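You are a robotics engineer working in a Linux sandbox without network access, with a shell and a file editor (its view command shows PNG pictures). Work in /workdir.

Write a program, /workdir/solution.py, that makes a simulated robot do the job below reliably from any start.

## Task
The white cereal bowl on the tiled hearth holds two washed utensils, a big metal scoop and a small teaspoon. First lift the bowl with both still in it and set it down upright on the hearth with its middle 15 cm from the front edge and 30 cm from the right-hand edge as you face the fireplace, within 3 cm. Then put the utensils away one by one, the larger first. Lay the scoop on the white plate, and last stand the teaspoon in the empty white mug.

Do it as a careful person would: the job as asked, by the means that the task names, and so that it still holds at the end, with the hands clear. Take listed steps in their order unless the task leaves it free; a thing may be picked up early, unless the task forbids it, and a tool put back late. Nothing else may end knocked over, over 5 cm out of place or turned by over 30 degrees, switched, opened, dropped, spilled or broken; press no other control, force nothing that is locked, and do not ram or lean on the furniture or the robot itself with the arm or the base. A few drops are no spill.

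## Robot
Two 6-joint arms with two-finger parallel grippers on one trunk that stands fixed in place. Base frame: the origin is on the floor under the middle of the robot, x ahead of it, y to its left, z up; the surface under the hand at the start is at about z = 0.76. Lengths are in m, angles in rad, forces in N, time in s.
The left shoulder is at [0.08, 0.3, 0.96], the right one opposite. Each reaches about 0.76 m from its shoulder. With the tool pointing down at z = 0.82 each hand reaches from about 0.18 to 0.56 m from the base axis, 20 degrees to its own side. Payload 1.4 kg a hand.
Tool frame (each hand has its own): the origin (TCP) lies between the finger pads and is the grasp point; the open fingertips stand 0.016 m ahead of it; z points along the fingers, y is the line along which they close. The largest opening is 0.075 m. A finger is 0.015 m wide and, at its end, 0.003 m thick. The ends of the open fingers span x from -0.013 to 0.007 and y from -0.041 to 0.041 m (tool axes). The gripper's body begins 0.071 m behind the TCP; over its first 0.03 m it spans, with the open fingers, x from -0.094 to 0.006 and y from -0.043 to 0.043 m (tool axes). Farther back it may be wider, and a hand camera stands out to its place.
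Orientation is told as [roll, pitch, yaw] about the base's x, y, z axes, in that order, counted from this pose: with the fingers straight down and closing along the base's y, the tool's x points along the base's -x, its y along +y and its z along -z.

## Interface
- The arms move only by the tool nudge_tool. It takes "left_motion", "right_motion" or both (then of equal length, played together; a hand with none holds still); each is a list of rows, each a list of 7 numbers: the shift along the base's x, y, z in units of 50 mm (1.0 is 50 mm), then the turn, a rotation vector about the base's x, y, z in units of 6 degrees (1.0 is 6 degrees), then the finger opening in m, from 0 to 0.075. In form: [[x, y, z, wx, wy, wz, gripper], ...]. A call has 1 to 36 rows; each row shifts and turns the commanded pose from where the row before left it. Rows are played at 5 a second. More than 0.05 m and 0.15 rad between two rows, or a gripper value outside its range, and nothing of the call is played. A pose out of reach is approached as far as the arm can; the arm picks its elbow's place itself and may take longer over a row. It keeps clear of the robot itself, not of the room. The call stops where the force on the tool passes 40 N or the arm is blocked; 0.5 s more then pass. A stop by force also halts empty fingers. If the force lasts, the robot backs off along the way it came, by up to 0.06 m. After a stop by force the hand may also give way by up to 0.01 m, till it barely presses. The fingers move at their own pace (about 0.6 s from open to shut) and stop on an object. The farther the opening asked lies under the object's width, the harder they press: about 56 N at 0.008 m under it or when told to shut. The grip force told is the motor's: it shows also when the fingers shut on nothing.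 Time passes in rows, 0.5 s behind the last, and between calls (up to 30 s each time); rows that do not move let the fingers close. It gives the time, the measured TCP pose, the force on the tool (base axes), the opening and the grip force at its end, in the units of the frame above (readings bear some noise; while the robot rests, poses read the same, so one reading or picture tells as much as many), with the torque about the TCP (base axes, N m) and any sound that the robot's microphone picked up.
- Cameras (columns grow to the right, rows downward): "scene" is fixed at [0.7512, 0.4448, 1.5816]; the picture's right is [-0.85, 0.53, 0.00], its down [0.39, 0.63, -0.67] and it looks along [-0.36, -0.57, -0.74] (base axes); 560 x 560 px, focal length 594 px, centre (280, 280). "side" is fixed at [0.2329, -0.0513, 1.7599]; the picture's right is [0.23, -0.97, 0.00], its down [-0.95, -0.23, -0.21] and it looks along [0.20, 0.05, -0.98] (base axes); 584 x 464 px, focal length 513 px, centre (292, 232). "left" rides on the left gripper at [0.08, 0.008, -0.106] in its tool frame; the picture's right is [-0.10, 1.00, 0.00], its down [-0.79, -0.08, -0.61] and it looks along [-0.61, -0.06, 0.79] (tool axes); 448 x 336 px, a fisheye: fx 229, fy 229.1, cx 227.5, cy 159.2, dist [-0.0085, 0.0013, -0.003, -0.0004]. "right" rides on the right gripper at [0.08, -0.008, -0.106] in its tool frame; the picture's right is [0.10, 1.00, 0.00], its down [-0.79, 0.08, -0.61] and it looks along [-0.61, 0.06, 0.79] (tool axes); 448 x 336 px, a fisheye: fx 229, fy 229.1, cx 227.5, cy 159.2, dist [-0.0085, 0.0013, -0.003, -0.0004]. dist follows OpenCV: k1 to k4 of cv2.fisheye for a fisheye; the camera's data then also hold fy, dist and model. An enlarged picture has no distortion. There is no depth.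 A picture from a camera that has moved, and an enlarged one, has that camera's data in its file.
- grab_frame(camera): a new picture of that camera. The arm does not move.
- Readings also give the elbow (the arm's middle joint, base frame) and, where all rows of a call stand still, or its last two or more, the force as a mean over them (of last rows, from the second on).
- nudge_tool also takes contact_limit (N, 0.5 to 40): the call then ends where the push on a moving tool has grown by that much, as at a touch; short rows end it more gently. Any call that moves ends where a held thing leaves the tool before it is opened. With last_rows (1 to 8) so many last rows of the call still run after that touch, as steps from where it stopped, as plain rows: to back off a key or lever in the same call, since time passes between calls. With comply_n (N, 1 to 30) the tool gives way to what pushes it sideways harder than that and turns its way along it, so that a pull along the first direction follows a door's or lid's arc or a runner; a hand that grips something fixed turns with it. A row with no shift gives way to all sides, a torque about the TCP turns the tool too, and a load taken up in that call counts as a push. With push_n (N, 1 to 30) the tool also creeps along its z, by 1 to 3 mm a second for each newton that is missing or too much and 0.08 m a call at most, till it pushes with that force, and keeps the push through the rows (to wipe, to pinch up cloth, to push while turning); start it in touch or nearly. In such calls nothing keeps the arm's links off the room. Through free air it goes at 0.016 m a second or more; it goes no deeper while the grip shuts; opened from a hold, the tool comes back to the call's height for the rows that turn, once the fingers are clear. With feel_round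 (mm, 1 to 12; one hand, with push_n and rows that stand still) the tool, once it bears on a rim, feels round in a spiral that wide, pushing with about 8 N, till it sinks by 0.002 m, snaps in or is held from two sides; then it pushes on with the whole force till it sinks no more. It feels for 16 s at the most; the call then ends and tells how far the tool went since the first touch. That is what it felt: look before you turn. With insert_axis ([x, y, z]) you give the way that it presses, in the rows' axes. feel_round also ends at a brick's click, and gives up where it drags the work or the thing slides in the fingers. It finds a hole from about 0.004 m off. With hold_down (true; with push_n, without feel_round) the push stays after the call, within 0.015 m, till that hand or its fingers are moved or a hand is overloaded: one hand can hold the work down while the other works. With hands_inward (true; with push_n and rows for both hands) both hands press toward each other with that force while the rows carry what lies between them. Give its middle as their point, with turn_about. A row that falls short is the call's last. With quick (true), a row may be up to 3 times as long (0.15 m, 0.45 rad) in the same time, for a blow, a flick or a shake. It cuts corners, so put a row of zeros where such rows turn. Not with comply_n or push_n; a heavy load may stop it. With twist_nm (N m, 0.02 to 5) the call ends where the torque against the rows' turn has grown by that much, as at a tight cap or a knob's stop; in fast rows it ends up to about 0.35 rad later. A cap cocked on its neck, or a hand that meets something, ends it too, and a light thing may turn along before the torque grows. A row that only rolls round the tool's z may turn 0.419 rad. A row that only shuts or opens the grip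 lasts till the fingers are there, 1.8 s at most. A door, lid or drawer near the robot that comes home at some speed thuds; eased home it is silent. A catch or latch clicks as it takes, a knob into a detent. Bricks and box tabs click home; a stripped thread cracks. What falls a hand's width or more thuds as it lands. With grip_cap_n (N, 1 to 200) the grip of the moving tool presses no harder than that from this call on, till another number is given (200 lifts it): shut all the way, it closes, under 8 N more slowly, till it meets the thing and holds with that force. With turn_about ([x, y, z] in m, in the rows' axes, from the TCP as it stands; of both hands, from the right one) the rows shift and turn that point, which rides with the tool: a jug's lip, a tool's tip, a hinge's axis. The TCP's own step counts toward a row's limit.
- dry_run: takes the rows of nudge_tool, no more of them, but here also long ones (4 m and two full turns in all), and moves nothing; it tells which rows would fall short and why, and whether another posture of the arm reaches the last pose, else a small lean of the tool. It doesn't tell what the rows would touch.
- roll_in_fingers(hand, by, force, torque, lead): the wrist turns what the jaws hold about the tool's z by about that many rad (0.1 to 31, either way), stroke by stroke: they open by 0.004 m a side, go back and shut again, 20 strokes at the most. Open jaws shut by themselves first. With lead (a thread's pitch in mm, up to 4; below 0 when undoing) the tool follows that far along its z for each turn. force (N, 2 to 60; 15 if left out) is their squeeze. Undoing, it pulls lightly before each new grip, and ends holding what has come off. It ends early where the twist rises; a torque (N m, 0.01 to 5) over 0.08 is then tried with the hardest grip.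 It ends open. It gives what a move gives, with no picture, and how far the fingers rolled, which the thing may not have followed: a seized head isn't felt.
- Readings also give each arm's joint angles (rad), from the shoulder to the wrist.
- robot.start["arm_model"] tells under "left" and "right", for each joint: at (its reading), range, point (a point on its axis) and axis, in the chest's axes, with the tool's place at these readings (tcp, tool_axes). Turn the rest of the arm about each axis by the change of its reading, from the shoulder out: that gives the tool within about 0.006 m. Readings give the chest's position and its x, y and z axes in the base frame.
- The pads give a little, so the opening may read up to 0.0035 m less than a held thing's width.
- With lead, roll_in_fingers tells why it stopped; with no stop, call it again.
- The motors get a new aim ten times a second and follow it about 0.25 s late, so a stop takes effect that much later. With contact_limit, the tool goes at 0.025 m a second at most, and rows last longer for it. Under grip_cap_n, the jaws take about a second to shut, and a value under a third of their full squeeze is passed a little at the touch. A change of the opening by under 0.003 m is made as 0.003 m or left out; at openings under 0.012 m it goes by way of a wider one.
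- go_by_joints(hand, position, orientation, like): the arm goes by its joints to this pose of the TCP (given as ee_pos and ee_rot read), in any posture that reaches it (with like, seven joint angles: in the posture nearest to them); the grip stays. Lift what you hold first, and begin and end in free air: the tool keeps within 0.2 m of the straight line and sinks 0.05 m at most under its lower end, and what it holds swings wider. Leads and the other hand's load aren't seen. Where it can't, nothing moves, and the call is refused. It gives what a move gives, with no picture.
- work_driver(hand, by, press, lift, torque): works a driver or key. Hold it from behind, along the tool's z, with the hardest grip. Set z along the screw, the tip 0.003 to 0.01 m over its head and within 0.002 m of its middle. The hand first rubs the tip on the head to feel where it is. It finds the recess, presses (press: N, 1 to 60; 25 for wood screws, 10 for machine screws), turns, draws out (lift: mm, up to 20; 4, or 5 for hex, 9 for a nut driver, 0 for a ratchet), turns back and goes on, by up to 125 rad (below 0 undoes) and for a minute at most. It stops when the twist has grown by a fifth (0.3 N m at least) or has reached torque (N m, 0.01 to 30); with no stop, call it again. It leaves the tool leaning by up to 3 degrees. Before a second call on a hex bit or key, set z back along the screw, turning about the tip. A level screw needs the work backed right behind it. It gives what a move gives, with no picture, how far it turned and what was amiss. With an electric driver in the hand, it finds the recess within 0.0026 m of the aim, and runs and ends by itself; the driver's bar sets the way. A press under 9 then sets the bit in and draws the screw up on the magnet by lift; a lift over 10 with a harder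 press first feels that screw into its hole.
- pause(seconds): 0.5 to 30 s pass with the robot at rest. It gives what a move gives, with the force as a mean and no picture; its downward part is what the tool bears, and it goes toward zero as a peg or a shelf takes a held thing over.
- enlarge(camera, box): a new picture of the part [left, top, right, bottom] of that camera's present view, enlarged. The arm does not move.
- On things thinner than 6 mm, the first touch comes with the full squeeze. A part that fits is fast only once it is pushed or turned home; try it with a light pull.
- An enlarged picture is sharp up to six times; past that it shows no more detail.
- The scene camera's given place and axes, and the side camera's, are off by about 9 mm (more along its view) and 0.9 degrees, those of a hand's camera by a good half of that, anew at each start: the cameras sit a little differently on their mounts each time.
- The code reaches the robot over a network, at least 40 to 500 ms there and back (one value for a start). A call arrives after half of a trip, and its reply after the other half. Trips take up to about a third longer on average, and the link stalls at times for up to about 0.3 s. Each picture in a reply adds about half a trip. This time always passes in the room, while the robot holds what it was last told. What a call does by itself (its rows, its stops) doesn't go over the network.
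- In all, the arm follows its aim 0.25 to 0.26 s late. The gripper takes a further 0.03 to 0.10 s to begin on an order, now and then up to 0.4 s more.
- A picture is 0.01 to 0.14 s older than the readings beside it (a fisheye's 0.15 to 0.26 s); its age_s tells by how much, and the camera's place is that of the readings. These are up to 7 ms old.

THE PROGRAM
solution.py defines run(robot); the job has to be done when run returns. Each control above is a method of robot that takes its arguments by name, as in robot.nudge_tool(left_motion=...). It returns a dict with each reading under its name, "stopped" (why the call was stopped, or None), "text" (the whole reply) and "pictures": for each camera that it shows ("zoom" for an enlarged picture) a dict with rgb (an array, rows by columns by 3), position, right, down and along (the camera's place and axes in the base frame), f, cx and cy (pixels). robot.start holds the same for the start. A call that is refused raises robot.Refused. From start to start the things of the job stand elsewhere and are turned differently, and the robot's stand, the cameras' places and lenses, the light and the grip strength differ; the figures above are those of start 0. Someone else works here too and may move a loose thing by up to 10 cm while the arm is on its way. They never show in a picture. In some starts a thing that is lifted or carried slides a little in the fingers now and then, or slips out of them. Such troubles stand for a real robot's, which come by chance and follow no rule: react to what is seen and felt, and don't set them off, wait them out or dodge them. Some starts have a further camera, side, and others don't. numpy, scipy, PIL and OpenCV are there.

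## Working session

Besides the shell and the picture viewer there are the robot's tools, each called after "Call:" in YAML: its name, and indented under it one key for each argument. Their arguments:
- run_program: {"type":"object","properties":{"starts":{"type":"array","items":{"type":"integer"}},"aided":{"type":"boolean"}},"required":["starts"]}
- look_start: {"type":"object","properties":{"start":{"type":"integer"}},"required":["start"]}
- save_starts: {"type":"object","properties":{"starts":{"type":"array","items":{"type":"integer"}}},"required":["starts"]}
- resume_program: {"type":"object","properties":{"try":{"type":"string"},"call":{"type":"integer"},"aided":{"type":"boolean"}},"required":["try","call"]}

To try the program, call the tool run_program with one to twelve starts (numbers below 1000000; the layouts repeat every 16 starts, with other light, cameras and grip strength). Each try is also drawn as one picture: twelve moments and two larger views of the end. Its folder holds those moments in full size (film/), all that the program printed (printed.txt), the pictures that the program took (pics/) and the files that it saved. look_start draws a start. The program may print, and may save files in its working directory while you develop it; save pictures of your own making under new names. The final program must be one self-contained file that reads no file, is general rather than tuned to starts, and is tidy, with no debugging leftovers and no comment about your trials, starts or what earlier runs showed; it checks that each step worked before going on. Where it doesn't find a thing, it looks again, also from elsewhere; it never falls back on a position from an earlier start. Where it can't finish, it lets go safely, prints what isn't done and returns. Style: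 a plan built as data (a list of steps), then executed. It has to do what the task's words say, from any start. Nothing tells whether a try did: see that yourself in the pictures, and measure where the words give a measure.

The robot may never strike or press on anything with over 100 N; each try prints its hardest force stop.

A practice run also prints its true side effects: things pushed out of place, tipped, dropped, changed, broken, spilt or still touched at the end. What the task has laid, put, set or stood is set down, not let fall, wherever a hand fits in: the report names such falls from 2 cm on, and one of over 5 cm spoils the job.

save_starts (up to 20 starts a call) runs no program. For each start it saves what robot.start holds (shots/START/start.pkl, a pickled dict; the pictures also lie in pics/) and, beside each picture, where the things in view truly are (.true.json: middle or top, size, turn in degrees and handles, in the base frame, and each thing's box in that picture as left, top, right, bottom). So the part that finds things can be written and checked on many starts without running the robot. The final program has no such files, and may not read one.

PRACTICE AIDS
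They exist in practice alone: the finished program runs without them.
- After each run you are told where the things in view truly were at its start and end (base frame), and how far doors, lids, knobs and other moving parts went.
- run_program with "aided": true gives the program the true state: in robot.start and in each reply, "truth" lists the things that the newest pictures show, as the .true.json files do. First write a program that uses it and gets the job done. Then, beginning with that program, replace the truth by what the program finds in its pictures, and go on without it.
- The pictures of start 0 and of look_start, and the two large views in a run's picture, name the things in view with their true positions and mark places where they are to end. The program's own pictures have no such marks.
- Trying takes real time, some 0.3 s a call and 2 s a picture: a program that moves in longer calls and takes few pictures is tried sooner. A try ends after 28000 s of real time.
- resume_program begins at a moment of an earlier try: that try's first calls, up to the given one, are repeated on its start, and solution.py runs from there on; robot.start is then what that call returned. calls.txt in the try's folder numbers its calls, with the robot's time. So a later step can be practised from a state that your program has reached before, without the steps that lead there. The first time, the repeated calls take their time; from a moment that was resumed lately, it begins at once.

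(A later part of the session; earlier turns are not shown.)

```bash
cd /workdir && cat src/d_kin.py src/e_body.py src/f_arm.py src/g_room.py
```

```text
# ----------------------------------------------------------------------------- arm kinematics

FINGERS_DOWN = np.diag([-1.0, 1.0, -1.0])
MOVING = [0, 1, 3, 4, 5, 6]
LEAST_BEND = 0.52  # with a straighter elbow the readings can't be trusted


class Linkage:
    """Kinematics of one arm: a turntable, three pitch joints, a wrist swing and a roll."""

    def __init__(self, model, chest):
        self.at = np.array(model["at"])[MOVING]
        self.low, self.high = np.array(model["range"])[MOVING].T
        self.points = np.array(model["point"])[MOVING] + chest
        self.axes = unit(np.array(model["axis"])[MOVING])
        rotation = Rotation.from_matrix(np.array(model["tool_axes"]).T).as_matrix()
        self.home = pose(rotation, np.array(model["tcp"]) + chest)
        base, shoulder, elbow, forearm_end, swing, roll = self.points
        wrist = roll + self.axes[5] * ((swing - roll) @ self.axes[5])
        self.base = np.r_[base[:2], shoulder[2]]
        self.offset = np.linalg.norm(shoulder - self.base)
        self.lengths = np.linalg.norm(np.diff([shoulder, elbow, forearm_end, wrist], axis=0), axis=1)
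        self.wrist_in_tool = carry(inverse(self.home), wrist[None])[0]
        self.zero, _ = self._angles(self.home)
        moved = [self._angles(self.tool(self.at + 0.01 * e))[0] - self.zero for e in np.eye(6)]
        self.signs = np.sign(np.diag(moved))

    def _angles(self, tool):
        """Joint angles up to sign and zero, and the elbow's bend (below 0: beyond a straight arm)."""
        wrist = tool[..., :3, :3] @ self.wrist_in_tool + tool[..., :3, 3] - self.base
        azimuth = np.arctan2(wrist[..., 1], wrist[..., 0])
        out = heading(azimuth)
        side = np.cross(UP, out)
        along = tool[..., :3, 2]
        hand = np.arctan2(np.sum(along * out, -1), -along[..., 2])
        upper, fore, last = self.lengths
        r = np.sum(wrist * out, -1) - self.offset - last * np.sin(hand)
        h = wrist[..., 2] + last * np.cos(hand)
        span = np.hypot(r, h)
        bend = np.arccos(np.clip((span ** 2 - upper ** 2 - fore ** 2) / (2 * upper * fore), -1, 1))
        lift = np.arctan2(h, r) + np.arctan2(fore * np.sin(bend), upper + fore * np.cos(bend))
        swing = np.arcsin(np.clip(np.sum(along * side, -1), -1, 1))
        hinge = unit(np.cross(side, along))
        roll = np.arctan2(np.sum(hinge * tool[..., :3, 1], -1), np.sum(hinge * tool[..., :3, 0], -1))
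        return np.stack([azimuth, lift, bend, hand - lift + bend, swing, roll], -1), np.where(
            bend > 0, bend, 10 * (upper + fore - span))

    def joints(self, tool):
        """Joint angles for tool poses, and their least distance from a limit (below 0: out of reach)."""
        angles, bend = self._angles(tool)
        joints = self.at + self.signs * wrapped(angles - self.zero)
        margin = np.minimum(joints - self.low, self.high - joints).min(-1)
        return joints, np.minimum(margin, bend - LEAST_BEND)

    def frames(self, joints):
        """How each link has moved from its place in the model."""
        moved, result = np.eye(4), []
        for k in range(6):
            rotation = turn((joints[..., k, None] - self.at[k]) * self.axes[k])
            moved = moved @ pose(rotation, self.points[k] - rotation @ self.points[k])
            result.append(moved)
        return result

    def tool(self, joints):
        return self.frames(joints)[-1] @ self.home

    def hinges(self, joints):
        """Points and axes of the six joints."""
        frames = np.stack(self.frames(joints), -3)
        axes = np.einsum("...kij,kj->...ki", frames[..., :3, :3], self.axes)
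        return np.einsum("...kij,kj->...ki", frames[..., :3, :3], self.points) + frames[..., :3, 3], axes


def read_pose(reply, side):
    rotation = Rotation.from_euler("xyz", reply[side + "_ee_rot"]).as_matrix() @ FINGERS_DOWN
    return pose(rotation, reply[side + "_ee_pos"])


def tool_pose(place, azimuth, lean, roll=0.0):
    """A tool that leans forward from straight down, toward azimuth, and is rolled about its own axis."""
    azimuth, lean, roll = (np.asarray(a, float)[..., None] for a in (azimuth, lean, roll))
    return pose(turn(azimuth * UP) @ turn(lean * [0, -1, 0]) @ FINGERS_DOWN @ turn(roll * UP), place)


# Balls (x, y, z, radius) that cover the hand, in the tool frame; a finger's y counts from its pad.
FINGER_BALLS = np.array(
    [(0, 0.002, 0.011, 0.0045), (-0.002, 0.003, 0.001, 0.006), (-0.002, 0.006, -0.013, 0.007),
     (-0.015, 0.006, -0.015, 0.007), (-0.003, 0.010, -0.030, 0.010), (-0.022, 0.010, -0.030, 0.009),
     (-0.004, 0.014, -0.046, 0.011), (-0.024, 0.014, -0.045, 0.011), (-0.042, 0.014, -0.044, 0.011)]
    + [(x, 0.016, z, 0.012) for x in (-0.005, -0.025, -0.045, -0.064, -0.083) for z in (-0.062, -0.082)])
PALM_BALLS = np.array(
    [(x, y, -0.086, 0.016) for x in (-0.009, -0.033, -0.056, -0.079) for y in (-0.028, 0, 0.028)]
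    + [(-0.044, 0, -0.122, 0.033), (-0.044, 0, -0.166, 0.04), (-0.088, 0, -0.112, 0.021),
       (0.09, 0, -0.119, 0.026), (0.055, 0, -0.122, 0.014), (0.03, 0, -0.124, 0.012),
       (0.005, 0, -0.126, 0.012)])

# Balls on the arm: the share of each of the six joints' points in the ball's middle, and its radius.
UPPER_ARM_BALLS = [(0, 1 - k, k, 0, 0, 0, 0.045) for k in np.linspace(0, 0.8, 5)]
LIMB_BALLS = np.array(
    [(0, 0, 0, 0.5, 0.5, 0, 0.04), (0, 0, 0, 0, 1, 0, 0.056), (0, 0, 0, 0, 0, 1, 0.04)]
    + [(0, 0, 1 - k, k, 0, 0, 0.045) for k in np.linspace(0, 1, 6)] + UPPER_ARM_BALLS)


def hand_balls(opening):
    finger = FINGER_BALLS + [0, opening / 2, 0, 0]
    return np.r_[finger, finger * [1, -1, 1, 1], PALM_BALLS]


# A finger's outline as its hand's camera sees it: up the outer side, over the tip, down the pad.
FINGER_OUTLINE = [(0.005, 0.016, -0.030), (0.005, 0.013, -0.023), (0.005, 0.0102, -0.017),
                  (0.005, 0.0077, -0.0105), (0.005, 0.0057, 0.002), (0.005, 0.0035, 0.0135),
                  (0.005, 0.0025, 0.0156), (0.005, 0.0005, 0.0156), (-0.0045, 0, 0.0152), (-0.011, 0, 0.009),
                  (-0.018, 0, 0.002), (-0.0215, 0, -0.0035)]


def finger_shift(views, mount, opening):
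    """Where the fingers really are in the tool frame, from pictures taken with the hand wide open."""
    line = resampled(FINGER_OUTLINE, 0.0012) + [0, opening / 2, 0]
    lines = [line, line * [1, -1, 1]]
    points = np.concatenate(lines)
    tangents = np.concatenate([unit(np.gradient(part, axis=0)) for part in lines])
    lens = copy.copy(views[0])
    lens.pose = mount

    def score(steps, blur):
        moves = nudged(np.eye(4), steps)
        pixels, normals = lens.outline(carry(moves, points), tangents)
        found = [np.linalg.norm(view.steps(pixels, normals, blur)[0] * [1, 1.5], axis=-1) for view in views]
        return np.mean([np.tanh(f / 0.5).mean(-1) for f in found], 0) - np.sum(steps[:, 3:] ** 2, 1) * 20

    shifts = combinations(*[np.arange(-0.02, 0.021, 0.002)] * 3, 0, 0, 0)
    step = shifts[score(shifts, 2).argmax()]
    for blur, spread in ((1.4, 0.0015), (0.7, 0.0005)):
        step, _ = climb(lambda steps: score(steps, blur), step, [spread] * 3 + [0.004] * 3)
    return nudged(np.eye(4), step)


# ----------------------------------------------------------------------------- one arm

WIDE = 0.075
# How far the readings may be off: joint zeros, the arm's mount, the hand's mount, sag of the joints.
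FLAW_SPREAD = np.array([0.02] * 6 + [0.015] * 3 + [0.012] * 3 + [0.008] * 3 + [0.01] * 3
                       + [0.003] * 3 + [0.01] * 3)
LINK_MASSES = np.array([0, 1.4, 1.0, 0.45, 0.4, 0.6])
STIFFNESS = np.array([90, 90, 90, 10, 10, 10])  # of the joints, N m / rad
WEIGHTS = {"bowl": (4.0, (0, 0, 0.03)), "scoop": (0.9, (-0.03, 0, 0)), "spoon": (0.2, (0, 0, 0))}  # N, and where
MOST_LEAD = np.repeat([0.018, 0.07], 3)
BRISK, EASY, STEADY, GENTLE = (0.04, 0.12), (0.025, 0.08), (0.014, 0.05), (0.006, 0.025)  # shift and turn per row


def line(start, end, count=12):
    """Poses from start to end, shifting and turning evenly."""
    return nudged(start, np.linspace(0, 1, count)[:, None] * step_between(start, end))


class Arm:
    """Keeps apart what an arm is told (aim), what it reads (read) and where its fingers truly are (tool)."""

    def __init__(self, robot, side):
        self.robot, self.side = robot, side
        self.link = Linkage(robot.start["arm_model"][side], np.array(robot.start["chest position"]))
        self.note(robot.start)
        self.aim, self.opening = self.read, WIDE
        self.mount = inverse(self.read) @ View(robot.start["pictures"][side]).told
        self.fingers = np.eye(4)
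        self.information, self.evidence = np.diag(FLAW_SPREAD ** -2.0), np.zeros(len(FLAW_SPREAD))
        self.flaws, self.leftover = np.zeros(len(FLAW_SPREAD)), np.zeros(6)
        self.load, self.bearing = {}, False

    def note(self, reply):
        self.read = read_pose(reply, self.side)
        self.width = reply[self.side + "_width"]

    def _effects(self, read):
        """How each of the arm's flaws moves the hand away from a read pose."""
        points, axes = self.link.hinges(self.link.joints(read)[0])
        tcp, rotation = read[..., None, :3, 3], np.swapaxes(read[..., :3, :3], -1, -2)
        by_joint = np.concatenate([np.cross(axes, tcp - points), axes], -1)
        palm = carry(read, np.array([[-0.044, 0, -0.09]]))
        middles = np.concatenate([(points[..., :3, :] + points[..., 1:4, :]) / 2, points[..., 4:, :], palm], -2)
        levers = middles[..., None, :, :] - points[..., :, None, :]
        weights = -9.8 * np.triu(np.tile(LINK_MASSES, (6, 1)))[..., None] * UP
        torques = np.sum(np.cross(levers, weights).sum(-2) * axes, -1, keepdims=True)
        room, none = np.eye(3) + 0 * rotation, 0 * rotation
        parts = [(room, none), (np.cross(room, tcp - self.link.base), room), (rotation, none), (none, rotation)]
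        rows = [by_joint] + [np.concatenate(part, -1) for part in parts] + [by_joint * torques]
        return np.swapaxes(np.concatenate(rows, -2), -1, -2)

    def _error(self, read):
        return self._effects(read) @ self.flaws + self.leftover

    @property
    def camera(self):
        return nudged(self.read, self._error(self.read)) @ self.mount

    @property
    def tool(self):
        return self.truly(self.read)

    def truly(self, read):
        """Where the fingers are at these readings."""
        return nudged(read, self._error(read)) @ self.fingers

    def doubt(self):
        """Spread of the camera's angle, as far as the flaws are still unknown."""
        effects = self._effects(self.read)
        return np.sqrt(np.trace((effects @ np.linalg.solve(self.information, effects.T))[3:, 3:]))

    def learn(self, camera, information):
        """Take in where a picture showed the hand's camera to be."""
        seen, effects = step_between(self.read, camera @ inverse(self.mount)), self._effects(self.read)
        lever = np.eye(6)
        lever[:3, 3:] = np.cross(np.eye(3), self.read[:3, 3] - camera[:3, 3]).T
        blur = lever @ np.linalg.inv(information) @ lever.T
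        whim = np.diag([0.001] * 3 + [0.004] * 3) ** 2 * (16 if self.load else 1)
        weight = np.linalg.inv(blur + whim)
        if not self.load:
            self.information += effects.T @ weight @ effects
            self.evidence += effects.T @ weight @ seen
            self.flaws = np.linalg.solve(self.information, self.evidence)
        self.leftover = whim @ weight @ (seen - effects @ self.flaws)

    def correct(self, camera):
        """Take the hand's camera to be here for now, without learning from it."""
        self.leftover = step_between(self.read, camera @ inverse(self.mount)) - self._effects(self.read) @ self.flaws

    def reading_for(self, tool):
        """What the arm reads when its fingers are at tool."""
        nominal = tool @ inverse(self.fingers)
        return nudged(nominal, -self._error(nudged(nominal, -self._error(nominal))))

    def sag(self, read):
        """How far the weight of the load pulls the soft arm from its aim."""
        points, axes = self.link.hinges(self.link.joints(read)[0])
        torques = np.zeros(axes.shape[:-1])
        for name, held in self.load.items() if self.bearing else ():
            weight, middle = WEIGHTS[name]
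            torques += np.sum(np.cross(carry(read @ held, np.array([middle])) - points, -weight * UP) * axes, -1)
        by_joint = np.concatenate([np.cross(axes, read[..., None, :3, 3] - points), axes], -1)
        return np.sum(by_joint * (torques / STIFFNESS)[..., None], -2)

    def margin(self, tool):
        """How far within the joints' limits a stack of poses lies."""
        margin = self.link.joints(tool)[1]
        near = (margin > -0.8) & (margin < 0.6)
        if near.any():
            margin[near] = self.link.joints(nudged(tool[near] @ inverse(self.fingers),
                                                   -self._error(tool[near])))[1]
        return margin

    def balls(self, tool, opening):
        """Balls (x, y, z, radius) that cover the hand, the wrist and the forearm."""
        hand = hand_balls(opening)
        points, _ = self.link.hinges(self.link.joints(tool)[0])
        limbs = np.einsum("bk,...kj->...bj", LIMB_BALLS[:, :6], points)
        middles = np.concatenate([carry(tool, hand[:, :3]), limbs], -2)
        radii = np.broadcast_to(np.r_[hand[:, 3], LIMB_BALLS[:, 6]], middles.shape[:-1])
        return np.concatenate([middles, radii[..., None]], -1)

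    def play(self, aims, **options):
        """Send the arm through these aims, one to a row. Returns why it stopped early, or None."""
        for first in range(0, len(aims), 36):
            batch = np.concatenate([self.aim[None], aims[first:first + 36]])
            steps = step_between(batch[:-1], batch[1:]) / np.repeat([0.05, 6 * DEG], 3)
            rows = np.c_[steps, np.full(len(steps), self.opening)].tolist()
            reply = self.robot.nudge_tool(**{self.side + "_motion": rows}, **options)
            self.note(reply)
            self.aim = self.read if reply["stopped"] else batch[-1]
            if reply["stopped"]:
                return reply["stopped"]
        return None

    def follow(self, path, pace, keep_lead=False, **options):
        """Move the fingers along a path that begins about where they are, easing in and out.

        The aim runs ahead of the soft arm; keep_lead keeps that lead, for a move that goes on the same way.
        """
        reads = self.reading_for(path)
        aims = nudged(reads, -self.sag(reads))
        lead = (step_between(self.read, self.aim) + self.sag(self.read)) * keep_lead
        lead = np.clip(lead, -MOST_LEAD, MOST_LEAD)
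        fade = np.linspace(1, 0, len(aims))[:, None]
        aims = nudged(aims, fade * step_between(aims[0], self.aim) + (1 - fade) * lead)
        steps = step_between(aims[:-1], aims[1:])
        effort = np.maximum(*(np.linalg.norm(steps[:, k:k + 3], axis=1) / pace[k // 3] for k in (0, 3))) + 1e-9
        rows = np.arange(1, int(effort.sum()) + 5)
        speed = np.minimum(np.minimum(rows, rows[::-1]) / 4, 1)
        stops = np.interp(np.cumsum(speed) / speed.sum() * effort.sum(), np.r_[0, np.cumsum(effort)],
                          np.arange(len(aims)))
        whole = np.minimum(stops.astype(int), len(steps) - 1)
        return self.play(nudged(aims[whole], steps[whole] * (stops - whole)[:, None]), **options)

    def miss(self, tool):
        """Distance from a pose; a turn counts by what it moves 0.1 m away."""
        step = step_between(self.tool, tool)
        return max(np.linalg.norm(step[:3]), 0.1 * np.linalg.norm(step[3:]))

    def reach(self, tool, pace=GENTLE, within=0.0015, **options):
        """Go straight to a pose, making up on the way for what the arm trails."""
        way = line(self.tool, tool)
        short = np.clip(1 - 0.015 / max(self.miss(tool), 1e-6), 0, 1)
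        stop = self.follow(line(way[0], way[int(short * 11)]), pace, **options) if short > 0.3 else None
        for _ in range(3):
            if stop or self.miss(tool) < within:
                break
            stop = self.follow(line(self.tool, tool), GENTLE, keep_lead=True, **options)
        return stop

    def set_fingers(self, *openings):
        """Go through these openings, one to a row, with the arm at rest."""
        self.opening = openings[-1]
        rows = [[0.0] * 6 + [float(opening)] for opening in openings + openings[-1:] * 2]
        self.note(self.robot.nudge_tool(**{self.side + "_motion": rows}))

# ----------------------------------------------------------------------------- room to move

LEVEL = 0.76
TRUNK = np.array([(-0.15, -0.42, 0), (0.12, 0.42, 0.88)])
SAFE = 0.03  # distance to keep on the way
BARRED = 20  # the cost of what must not be done


class Room:
    """What is known to stand on the hearth: the job's things, and whatever else as a table of distances."""

    LOW, HIGH, CELL = np.array([0.0, -0.8, LEVEL]), np.array([1.15, 0.8, LEVEL + 0.4]), 0.01

    def __init__(self):
        self.things, self.hearth = {}, None
        self.clutter = np.ones((2, 2, 2), np.float32)

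    def having(self, **things):
        """The same room with things elsewhere, or gone (None)."""
        other = copy.copy(self)
        other.things = {name: at for name, at in {**self.things, **things}.items() if at is not None}
        return other

    def middle(self, name):
        return carry(self.things[name], SHAPES[name].middle[None])[0]

    def within(self, name, support):
        """Whether a utensil's middle is well inside the rim of a piece of crockery."""
        offset = self.middle(name) - self.things[support][:3, 3]
        return np.hypot(*offset[:2]) < {"bowl": 0.065, "plate": 0.055, "mug": 0.036}[support] and offset[2] > 0.012

    def gaps(self, balls, spare=None, floor=True):
        """Free distance round each ball; spare holds balls of the other arm."""
        points = balls[..., :3]
        gaps = np.linalg.norm(points - np.clip(points, *TRUNK), axis=-1)
        if floor:
            gaps = np.minimum(gaps, points[..., 2] - LEVEL)
        gaps = np.minimum(gaps, table_values(self.clutter, (points - self.LOW) / self.CELL))
        for name, at in self.things.items():
            gaps = np.minimum(gaps, SHAPES[name].distance(at, points))
        if spare is not None:
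            gaps = np.minimum(gaps, cKDTree(spare[:, :3]).query(points, distance_upper_bound=0.2)[0] - 0.07)
        return gaps - balls[..., 3]

    def arm_gaps(self, arm, tools, opening, spare=None):
        """Free distance round the arm at these poses; the fingertips may come closer than the rest."""
        balls = arm.balls(tools, opening)
        tips = np.linalg.norm(balls[..., :3] - tools[..., None, :3, 3], axis=-1) < opening / 2 + 0.015
        return (self.gaps(balls, spare) + 0.005 * tips)[..., :-len(UPPER_ARM_BALLS)].min(-1)

    def load_gaps(self, tools, load, floor=True):
        """Free distance round the things that a hand carries (name: pose in the tool frame)."""
        gaps = np.ones(tools.shape[:-2])
        for name, held in load.items():
            balls = SHAPES[name].balls
            middles = carry(tools @ held, balls[:, :3])
            cover = np.concatenate([middles, 0 * middles[..., :1] + balls[:, 3:]], -1)
            gaps = np.minimum(gaps, self.gaps(cover, floor=floor).min(-1))
        return gaps


def ground(points, things, wider=0.0):
    """Height of what lies under these points: hearth, plate or bowl, the last two so much wider."""
    height = np.full(points.shape[:-1], LEVEL)
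    for name, profile in (("plate", PLATE_PROFILE), ("bowl", BOWL_PROFILE)):
        if name in things:
            radius, top = np.array(profile).T
            local = (points - things[name][:3, 3]) @ things[name][:3, :3]
            out = np.hypot(local[..., 0], local[..., 1])
            above = np.interp(out, radius, top + 0.002) - local[..., 2]
            height = np.where(out < radius[-1] + wider, np.maximum(height, points[..., 2] + above), height)
    return height


def path_risks(paths, gaps):
    """How badly paths keep their distance, wherever their ends allow it; BARRED or more if they come too close."""
    steps = np.linalg.norm(np.diff(paths[..., :3, 3], axis=1), axis=-1)
    run = np.concatenate([0 * steps[:, :1], np.cumsum(steps, 1)], 1)
    wanted = np.minimum(gaps[:, :1] + 0.15 * run, gaps[:, -1:] + 0.15 * (run[:, -1:] - run))
    lack = np.maximum(np.minimum(wanted, SAFE) - gaps, 0).max(1)
    return 60 * lack + 3000 * lack ** 2 + BARRED * (np.minimum(wanted - 0.006, SAFE / 2) > gaps).any(1)


def free_route(arm, room, start, end, load, spare):
    """A path on which the joints run evenly from start to end, with a detour if need be; and its cost."""
    first, last = arm.link.joints(arm.reading_for(np.array([start, end])))[0]
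    low = np.minimum.reduce([arm.link.low + 0.08, first, last])
    high = np.maximum.reduce([arm.link.high - 0.08, first, last])
    share = np.linspace(0, 1, 31)[:, None]
    rng = np.random.default_rng(0)
    best = None, np.inf
    for size in (0.25, 0.5, 0.9, 0.5, 0.9):
        detours = size * rng.normal(size=(60, 2, 1, 6)) * rng.uniform(0, 1, (60, 1, 1, 1)) * [0.5, 1, 1, 1, 1, 0.7]
        detours[:12] = 0
        detours[:12, 0, 0, 1] = -size * np.linspace(0, 1.5, 12)
        joints = np.clip(first + share * (last - first) + detours[:, 0] * np.sin(np.pi * share) ** 0.8
                         + 0.4 * detours[:, 1] * np.sin(2 * np.pi * share), low, high)
        reads = arm.link.tool(joints)
        paths = arm.truly(reads)
        gaps = np.minimum(room.arm_gaps(arm, paths, arm.opening, spare), room.load_gaps(paths, load))
        astray = np.abs(arm.link.joints(reads)[0] - joints).max((1, 2)) > 0.05
        astray |= joints[..., 2].min(1) < min(LEAST_BEND, first[2], last[2]) - 0.05
        costs = path_risks(paths, gaps) + np.linalg.norm(detours, axis=(1, 3))[:, 0] + BARRED * astray
        best = min(best, (paths[costs.argmin()], costs.min()), key=lambda pair: pair[1])
        if best[1] < 2 * size:
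            break
    return best


def level_route(arm, room, start, end, load, spare):
    """A path that keeps the bowl level, as low and straight as the room allows; and its cost."""
    middle = pose(np.eye(3), load["bowl"][:3, 3])
    share = np.linspace(0, 1, 31)[:, None]
    travel = np.clip((share - 0.07) / 0.86, 0, 1)
    once, twice, axes = np.sin(np.pi * travel), np.sin(2 * np.pi * travel), np.eye(6)
    bends = np.array([np.clip(np.minimum(share, 1 - share) / 0.2, 0, 1) * axes[2], once * axes[0], once * axes[1],
                      once * axes[5], twice * axes[0], twice * axes[1]])
    whole = step_between(start @ middle, end @ middle)

    def paths_for(detours, way):
        steps = travel * way + np.tensordot(np.c_[np.abs(detours[:, 0]), detours[:, 1:]], bends, 1)
        return nudged(start @ middle, steps) @ inverse(middle)

    def costs_of(detours, way):
        paths = paths_for(detours, way)
        margins = arm.margin(paths)
        short = min(0.05, margins[0, 0] - 0.03, margins[0, -1] - 0.03) - margins.min(1)
        short = np.maximum(short, np.abs(np.diff(arm.link.joints(paths)[0], axis=1)).max((1, 2)) - 0.5)
        costs, ok = 2 * BARRED + short, short < 0
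        if ok.any():
            gaps = np.minimum(room.arm_gaps(arm, paths[ok], 0.01, spare), room.load_gaps(paths[ok], load, floor=False))
            costs[ok] = path_risks(paths[ok], gaps)
        return costs + np.abs(detours) @ [15, 1.5, 1.5, 0.3, 2, 2]

    rough = combinations([0, 0.04, 0.08], [-0.12, -0.06, 0, 0.06], [-0.1, -0.05, 0, 0.05, 0.1], [-0.6, 0, 0.6], 0, 0)
    best = None, np.inf
    for way in [whole, whole - 2 * np.pi * np.sign(whole[5]) * axes[5]][:1 + (abs(whole[5]) > 2.2)]:
        detour, top = climb(lambda detours: -costs_of(detours, way), rough[costs_of(rough, way).argmin()],
                            [0.015, 0.02, 0.02, 0.25, 0.015, 0.015], rounds=3, crowd=48)
        best = min(best, (paths_for(detour[None], way)[0], -top), key=lambda pair: pair[1])
    return best
```

```bash
cd /workdir && cat src/h_grasps.py src/i_sight.py
```

```text
# ----------------------------------------------------------------------------- ways to hold things and put them down

BOWL_RADIUS, BOWL_HEIGHT, WALL_SLOPE = 0.0735, 0.068, 21 * DEG
GOAL = np.array([0.15, 0.30, 0])  # from the front edge, from the right-hand edge
STANDOFF = 0.06


def frames(y, z, place):
    return pose(np.stack([np.cross(y, z), y, z], -1), place)


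def rim_grasps():
    """Pinches on the bowl's wall, all round the rim, more or less slanted along it; and their costs."""
    around, slant, flip = combinations(np.arange(0, 360, 10) * DEG, np.arange(-80, 81, 10) * DEG, [1, -1]).T
    normal = heading(around) * np.cos(WALL_SLOPE) - UP * np.sin(WALL_SLOPE)
    down = -heading(around) * np.sin(WALL_SLOPE) - UP * np.cos(WALL_SLOPE)
    along = np.einsum("nij,nj->ni", turn(normal * slant[:, None]), down)
    place = heading(around) * BOWL_RADIUS + UP * BOWL_HEIGHT + 0.011 * down
    return frames(normal * flip[:, None], along, place) @ pose(np.eye(3), (0.005, 0, 0)), slant ** 2


def handle_grasps(stations, leans, rolls, shallow):
    """Pinches across a handle that runs along x, leaning along it and rolled round it; their costs and rolls.

    The shallow ones, with the very fingertips, are for a handle that lies close over something.
    """
    choices = combinations(stations, np.array(leans) * DEG, np.array(rolls) * DEG, [1, -1], [0, shallow])
    x, lean, roll, flip, back = choices[(choices[:, 4] == 0) | (np.abs(choices[:, 1]) < 45 * DEG)].T
    axes = turn(roll[:, None] * [1, 0, 0]) @ turn(lean[:, None] * [0, 1, 0])
    place = x[:, None] * [1, 0, 0] + back[:, None] * axes[:, :, 2]
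    costs = 0.3 * lean ** 2 + 20 * np.abs(x - stations[0]) + 120 * back
    return frames(axes[:, :, 1] * flip[:, None], -axes[:, :, 2], place), costs, roll


def scoop_grasps():
    grasps, costs, roll = handle_grasps([0.045, 0.055, 0.065], range(-60, 71, 10), range(-180, 180, 15), 0.008)
    return grasps, costs + 0.2 * np.minimum(np.abs(roll), 1.5)


def spoon_grasps():
    rolls = [r + side for side in (0, 180) for r in range(-45, 46, 15)]
    grasps, costs, roll = handle_grasps([-0.045, -0.035, -0.053], range(-70, 71, 10), rolls, 0.0125)
    return shifted(grasps, 0.003 * UP), costs + 2 * np.sin(roll) ** 2


SPINS = np.arange(-180, 180, 15) * DEG


def rested(poses, name, things):
    """The poses moved up or down till the thing just touches what is under it."""
    points = carry(poses, SHAPES[name].surface[::7])
    others = {other: at for other, at in things.items() if other != name}
    return shifted(poses, (ground(points, others, 0.003) - points[..., 2]).max(-1)[..., None] * UP)


def laid(name, room, support, dips, offsets):
    """A utensil, hollow up, on a piece of crockery: with any heading, dipping and set off along its x."""
    spin, dip, offset = combinations(SPINS, np.array(dips) * DEG, offsets).T
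    poses = pose(turn(spin[:, None] * UP) @ turn(dip[:, None] * [0, 1, 0]),
                 room.things[support][:3, 3] + heading(spin) * offset[:, None])
    return rested(poses, name, room.things), 8 * (dip - dip[0]) ** 2 + 10 * np.abs(offset - offset[0])


def bowl_at_goal(room):
    return room.hearth @ pose(turn(SPINS[:, None] * UP), GOAL), np.zeros(len(SPINS))


def scoop_on_plate(room):
    return laid("scoop", room, "plate", [0, -6, -14], [0.045, 0.03])


def scoop_in_bowl(room):
    return laid("scoop", room, "bowl", [0, -6], [0.045])


def spoon_in_bowl(room):
    return laid("spoon", room, "bowl", [27], [-0.022])


def spoon_in_mug(room):
    """The teaspoon standing on its tip, upright or leaning toward the rim."""
    spin, lean, toward = combinations(SPINS, [0, 14 * DEG], np.arange(0, 360, 60) * DEG).T
    keep = (lean > 0) | (toward == 0)
    spin, lean, toward = spin[keep], lean[keep], toward[keep]
    axes = turn(heading(toward) * lean[:, None]) @ turn(spin[:, None] * UP) @ turn(np.array([0, np.pi / 2, 0]))
    return pose(axes, room.things["mug"][:3, 3] + 0.046 * UP - axes[:, :, 0] * 0.033), 2 * lean


def free_places(room, name):
    """Clear places on the hearth, the best of them where both arms get at them."""
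    x, y, spin = combinations(np.arange(0.35, 0.8, 0.05), np.arange(-0.4, 0.41, 0.05), SPINS[::2]).T
    poses = rested(pose(turn(spin[:, None] * UP), np.c_[x, y, 0 * x]), name, {})
    inside = carry(inverse(room.hearth) @ poses, SHAPES[name].balls[:, :3])[..., :2].min((1, 2)) > 0.02
    gaps = room.having(**{name: None}).load_gaps(poses, {name: np.eye(4)}, floor=False)
    costs = 3 * np.hypot(x - 0.5, y) + 30 * np.maximum(0.05 - gaps, 0) + BARRED * (~inside | (gaps < 0.012))
    best = np.argsort(costs)[:min(200, np.sum(costs < BARRED))]
    return poses[best], costs[best]


@dataclass
class Errand:
    """How one thing is taken and where it goes."""
    thing: str
    grasps: tuple  # poses of the tool in the thing's frame, and their costs
    places: Callable  # gives poses for the thing in a room, and their costs
    opening: float  # of the fingers, coming and going
    thinnest: float  # fingers that shut farther than this are empty
    rise: float  # straight up after the grasp
    descent: float  # straight down at the place
    riders: tuple = ()
    roomy: float = 0.08  # least distance of a joint from its limit

    def aside(self):
        """The same thing, put down wherever there is room."""
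        return replace(self, places=lambda room: free_places(room, self.thing), descent=0.03)


BOWL = Errand("bowl", rim_grasps(), bowl_at_goal, 0.04, 0.002, 0.03, 0.03, riders=("scoop", "spoon"))
SCOOP = Errand("scoop", scoop_grasps(), scoop_on_plate, 0.045, 0.008, 0.045, 0.04)
SPOON = Errand("spoon", spoon_grasps(), spoon_in_mug, 0.03, -1, 0.045, 0.105)


def backed_off(tools, distance):
    """The poses drawn back, half way between straight up and along the fingers."""
    return shifted(tools, unit(UP - tools[..., :3, 2]) * distance)


def handling_costs(arm, room, errand, tools, lift):
    """How awkward it is to have the hand at these poses, to draw it back and to lift it; inf where it can't be."""
    flat = tools.reshape(-1, 4, 4)
    costs = np.full(len(flat), np.inf)
    margins = arm.link.joints(flat)[1]
    left = np.flatnonzero((margins > -0.8) & (flat[:, 2, 2] < 0.35))
    margins, gaps = np.ones(len(flat)), np.ones(len(flat))
    checks = [(0, 0), (0, lift), (STANDOFF, 0), (0.015, 0), (0.035, 0), (0, lift / 2)]
    for back, up in checks[:3]:
        margins[left] = np.minimum(margins[left], arm.margin(shifted(backed_off(flat[left], back), up * UP)))
        left = left[margins[left] > errand.roomy]
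    for back, up in checks:
        if len(left):
            way = shifted(backed_off(flat[left], back), up * UP)
            around = room.having(**dict.fromkeys((errand.thing,) + errand.riders)) if up else room
            gaps[left] = np.minimum(gaps[left], around.arm_gaps(arm, way, errand.opening))
            left = left[gaps[left] > 0.004]
    costs[left] = 3 * np.maximum(0.35 - margins[left], 0) + 80 * np.maximum(0.014 - gaps[left], 0)
    return costs.reshape(tools.shape[:-2])


@dataclass
class Way:
    """One way to run an errand."""
    cost: float
    arm: Arm
    grasp: np.ndarray
    place: np.ndarray


def best_ways(arm, room, errand, grasps, grasp_costs, places, place_costs, each=False):
    """The cheapest pairs of a grasp and a place, cheapest first; with each, the cheapest pair for each place."""
    without = room.having(**dict.fromkeys((errand.thing,) + errand.riders))
    before, _ = arm.link.joints(room.things[errand.thing] @ grasps)
    tools = places[:, None] @ grasps
    after, margins = arm.link.joints(tools)
    bounds = grasp_costs + place_costs[:, None] + 0.06 * np.abs(after - before).sum(-1)
    bounds[margins < -0.8] = np.inf
    costs = np.full(bounds.shape, np.inf)
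    while True:
        bounds[bounds >= (costs.min(1, keepdims=True) if each else costs.min() + 0.15)] = np.inf
        batch = np.argsort(bounds, axis=None)[:min(600, np.isfinite(bounds).sum())]
        if not len(batch):
            break
        batch = np.unravel_index(batch, bounds.shape)
        costs[batch] = bounds[batch] + handling_costs(arm, without, errand, tools[batch], errand.descent)
        bounds[batch] = np.inf
    pairs = zip(range(len(costs)), costs.argmin(1)) if each else \
        zip(*np.unravel_index(np.argsort(costs, axis=None)[:12], costs.shape))
    return [Way(costs[p, g], arm, grasps[g], places[p]) for p, g in pairs if np.isfinite(costs[p, g])]


def apart(a, b):
    """How far poses lie apart; a turn counts by what it moves 0.1 m away."""
    step = step_between(a, b)
    return np.linalg.norm(step[..., :3], axis=-1) + 0.1 * np.linalg.norm(step[..., 3:], axis=-1)


def all_ways(arms, room, errand, places=None, each=False, near=None):
    """Ways to take a thing from where it is to one of the places, cheapest first; near is a wished-for grasp."""
    grasps, grasp_costs = errand.grasps
    tools, ways = room.things[errand.thing] @ grasps, []
    places = places or errand.places(room)
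    grasp_costs = grasp_costs + 1.5 * (1 + tools[:, 2, 2]) ** 2 + (0 if near is None else 25 * apart(near, tools))
    for arm in arms:
        costs = grasp_costs + handling_costs(arm, room, errand, tools, errand.rise)
        ok = np.flatnonzero(np.isfinite(costs))
        if len(ok) and len(places[0]):
            ways += best_ways(arm, room, errand, grasps[ok], costs[ok], *places, each=each)
    return sorted(ways, key=lambda way: way.cost)


def after_errand(room, errand, place):
    """The room once the thing is at place, and what rides in it too."""
    move = place @ inverse(room.things[errand.thing])
    return room.having(**{name: move @ room.things[name] for name in (errand.thing,) + errand.riders
                          if name in room.things})


def outlook(arms, room):
    """For each heading of the bowl at its goal, how awkward it is then to get at the utensils in it."""
    costs = []
    for place in bowl_at_goal(room)[0]:
        later, cost = after_errand(room, BOWL, place), 0
        for errand in (SCOOP, SPOON):
            if errand.thing in later.things and later.within(errand.thing, "bowl"):
                ways = all_ways(arms, later, errand)
                cost += min(ways[0].cost, 6) if ways else 8
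                later = later.having(**{errand.thing: None})
        costs.append(cost)
    costs = (costs + np.maximum(np.roll(costs, 1), np.roll(costs, -1))) / 2  # the utensils may shift on the way
    return np.min(costs + 3 * (SPINS != SPINS[:, None]) + np.abs(wrapped(SPINS - SPINS[:, None])), 1)

# ----------------------------------------------------------------------------- cameras on the tiles

def same_tiles(tiles, other):
    """The frame on the joints of tiles that lies nearest to other."""
    relative = inverse(tiles) @ other
    quarters = np.round(np.arctan2(relative[1, 0], relative[0, 0]) / (np.pi / 2))
    return tiles @ pose(turn(quarters * np.pi / 2 * UP), np.round(relative[:3, 3] / TILE) * TILE)


class Sight:
    """Takes pictures and finds each camera's true pose from the joints between the tiles."""

    def __init__(self, robot, arms):
        self.robot, self.arms = robot, arms
        self.fixed, self.tiles, self.latest = {}, None, {}

    def anchor(self, pictures):
        """Lay out the tiles where the fixed cameras, on the mean, see them. False if none of them does."""
        found = {}
        for name in pictures.keys() - self.arms.keys():
            view = View(pictures[name])
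            tiles = guess_tiles(view, np.array([0.55, 0, LEVEL]))
            at, count, _ = fit_to_tiles(view, tiles, view.told, (0.02, 0.03))
            if count > 50:
                found[name] = tiles, at
        if not found:
            return False
        first = found[min(found)][0]
        self.tiles = nudged(first, np.mean([step_between(first, same_tiles(t, first)) for t, _ in found.values()], 0))
        self.fixed = {name: same_tiles(self.tiles, t) @ inverse(t) @ at for name, (t, at) in sorted(found.items())}
        return True

    def fresh_pictures(self):
        names = self.robot.start["pictures"].keys() - self.arms.keys()
        return {name: self.robot.grab_frame(camera=name)["pictures"][name] for name in names}

    def _place_hand(self, view, arm):
        """Find a hand's camera on the tiles and teach the arm; where that fails, go by the arm."""
        expected, doubt = arm.camera, arm.doubt()
        spread = (0.004 + 0.25 * doubt, 0.012 + doubt + 0.01 * bool(arm.load))
        starts = [expected]
        if doubt > 0.012:
            pivot = carry(expected, 0.13 * UP[None])[0]
            starts += list(search_tiles(view, self.tiles, expected, pivot, min(2.5 * doubt, 8.4 * DEG)))
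        fits = [fit_to_tiles(view, self.tiles, start, spread) for start in starts]
        fits = [fit for fit in fits if fit[1] >= (30 if doubt > 0.012 else 20)
                and np.all(np.abs(step_between(expected, fit[0])) < 3 * np.repeat(spread, 3))]
        view.placed = bool(fits)
        if fits:
            at, _, information = max(fits, key=lambda fit: fit[1])
            arm.learn(at, information)
        view.pose = at if fits else arm.camera

    def mask(self, view):
        """Mark what the arms hide; for a hand's camera, its own hand is where that picture was taken."""
        balls = []
        for side, arm in self.arms.items():
            if side == view.camera:
                own = arm.balls(view.pose @ inverse(arm.mount) @ arm.fingers, arm.width) + [0, 0, 0, 0.001]
                balls.append(own[np.linalg.norm(own[:, :3] - view.place, axis=1) > own[:, 3] + 0.03])
            else:
                balls.append(arm.balls(arm.tool, arm.width) + [0, 0, 0, 0.004])
        offsets, radii = np.concatenate(balls)[:, :3] - view.place, np.concatenate(balls)[:, 3]
        cosines = np.sqrt(np.maximum(1 - radii ** 2 / np.sum(offsets ** 2, 1), 0))
        rays = view.rays(np.stack(np.meshgrid(*(np.arange(0, n, 4.0) + 1.5 for n in view.size)), -1))
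        covered = (rays @ unit(offsets).T > cosines).any(-1)
        view.hidden = cv2.resize(covered.astype(np.float32), None, fx=4, fy=4)[:view.size[1], :view.size[0]]
        return view

    def view(self, camera, picture=None):
        view = View(picture or self.robot.grab_frame(camera=camera)["pictures"][camera], camera)
        if camera in self.fixed:
            view.pose, self.latest[camera] = self.fixed[camera], view
        else:
            self._place_hand(view, self.arms[camera])
        return self.mask(view)

    def overview(self):
        return [self.view(camera) for camera in self.fixed]

    def close_ups(self, middle, radius):
        """Sharper pictures of a ball-shaped part of the room, from the fixed cameras that have it in view."""
        views = []
        for camera, whole in self.latest.items():
            pixel = whole.pixels(middle)
            if whole.inside(pixel, -10):
                half = np.clip(radius * whole.detail(middle), whole.size[0] / 12, whole.size.min() / 2 - 1)
                pixel = np.clip(pixel, half, whole.size - half)
                box = [int(value) for value in np.r_[pixel - half, pixel + half]]
                view = View(self.robot.enlarge(camera=camera, box=box)["pictures"]["zoom"], camera)
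                view.pose = whole.pose @ inverse(whole.told) @ view.told
                views.append(self.mask(view))
        return views
```

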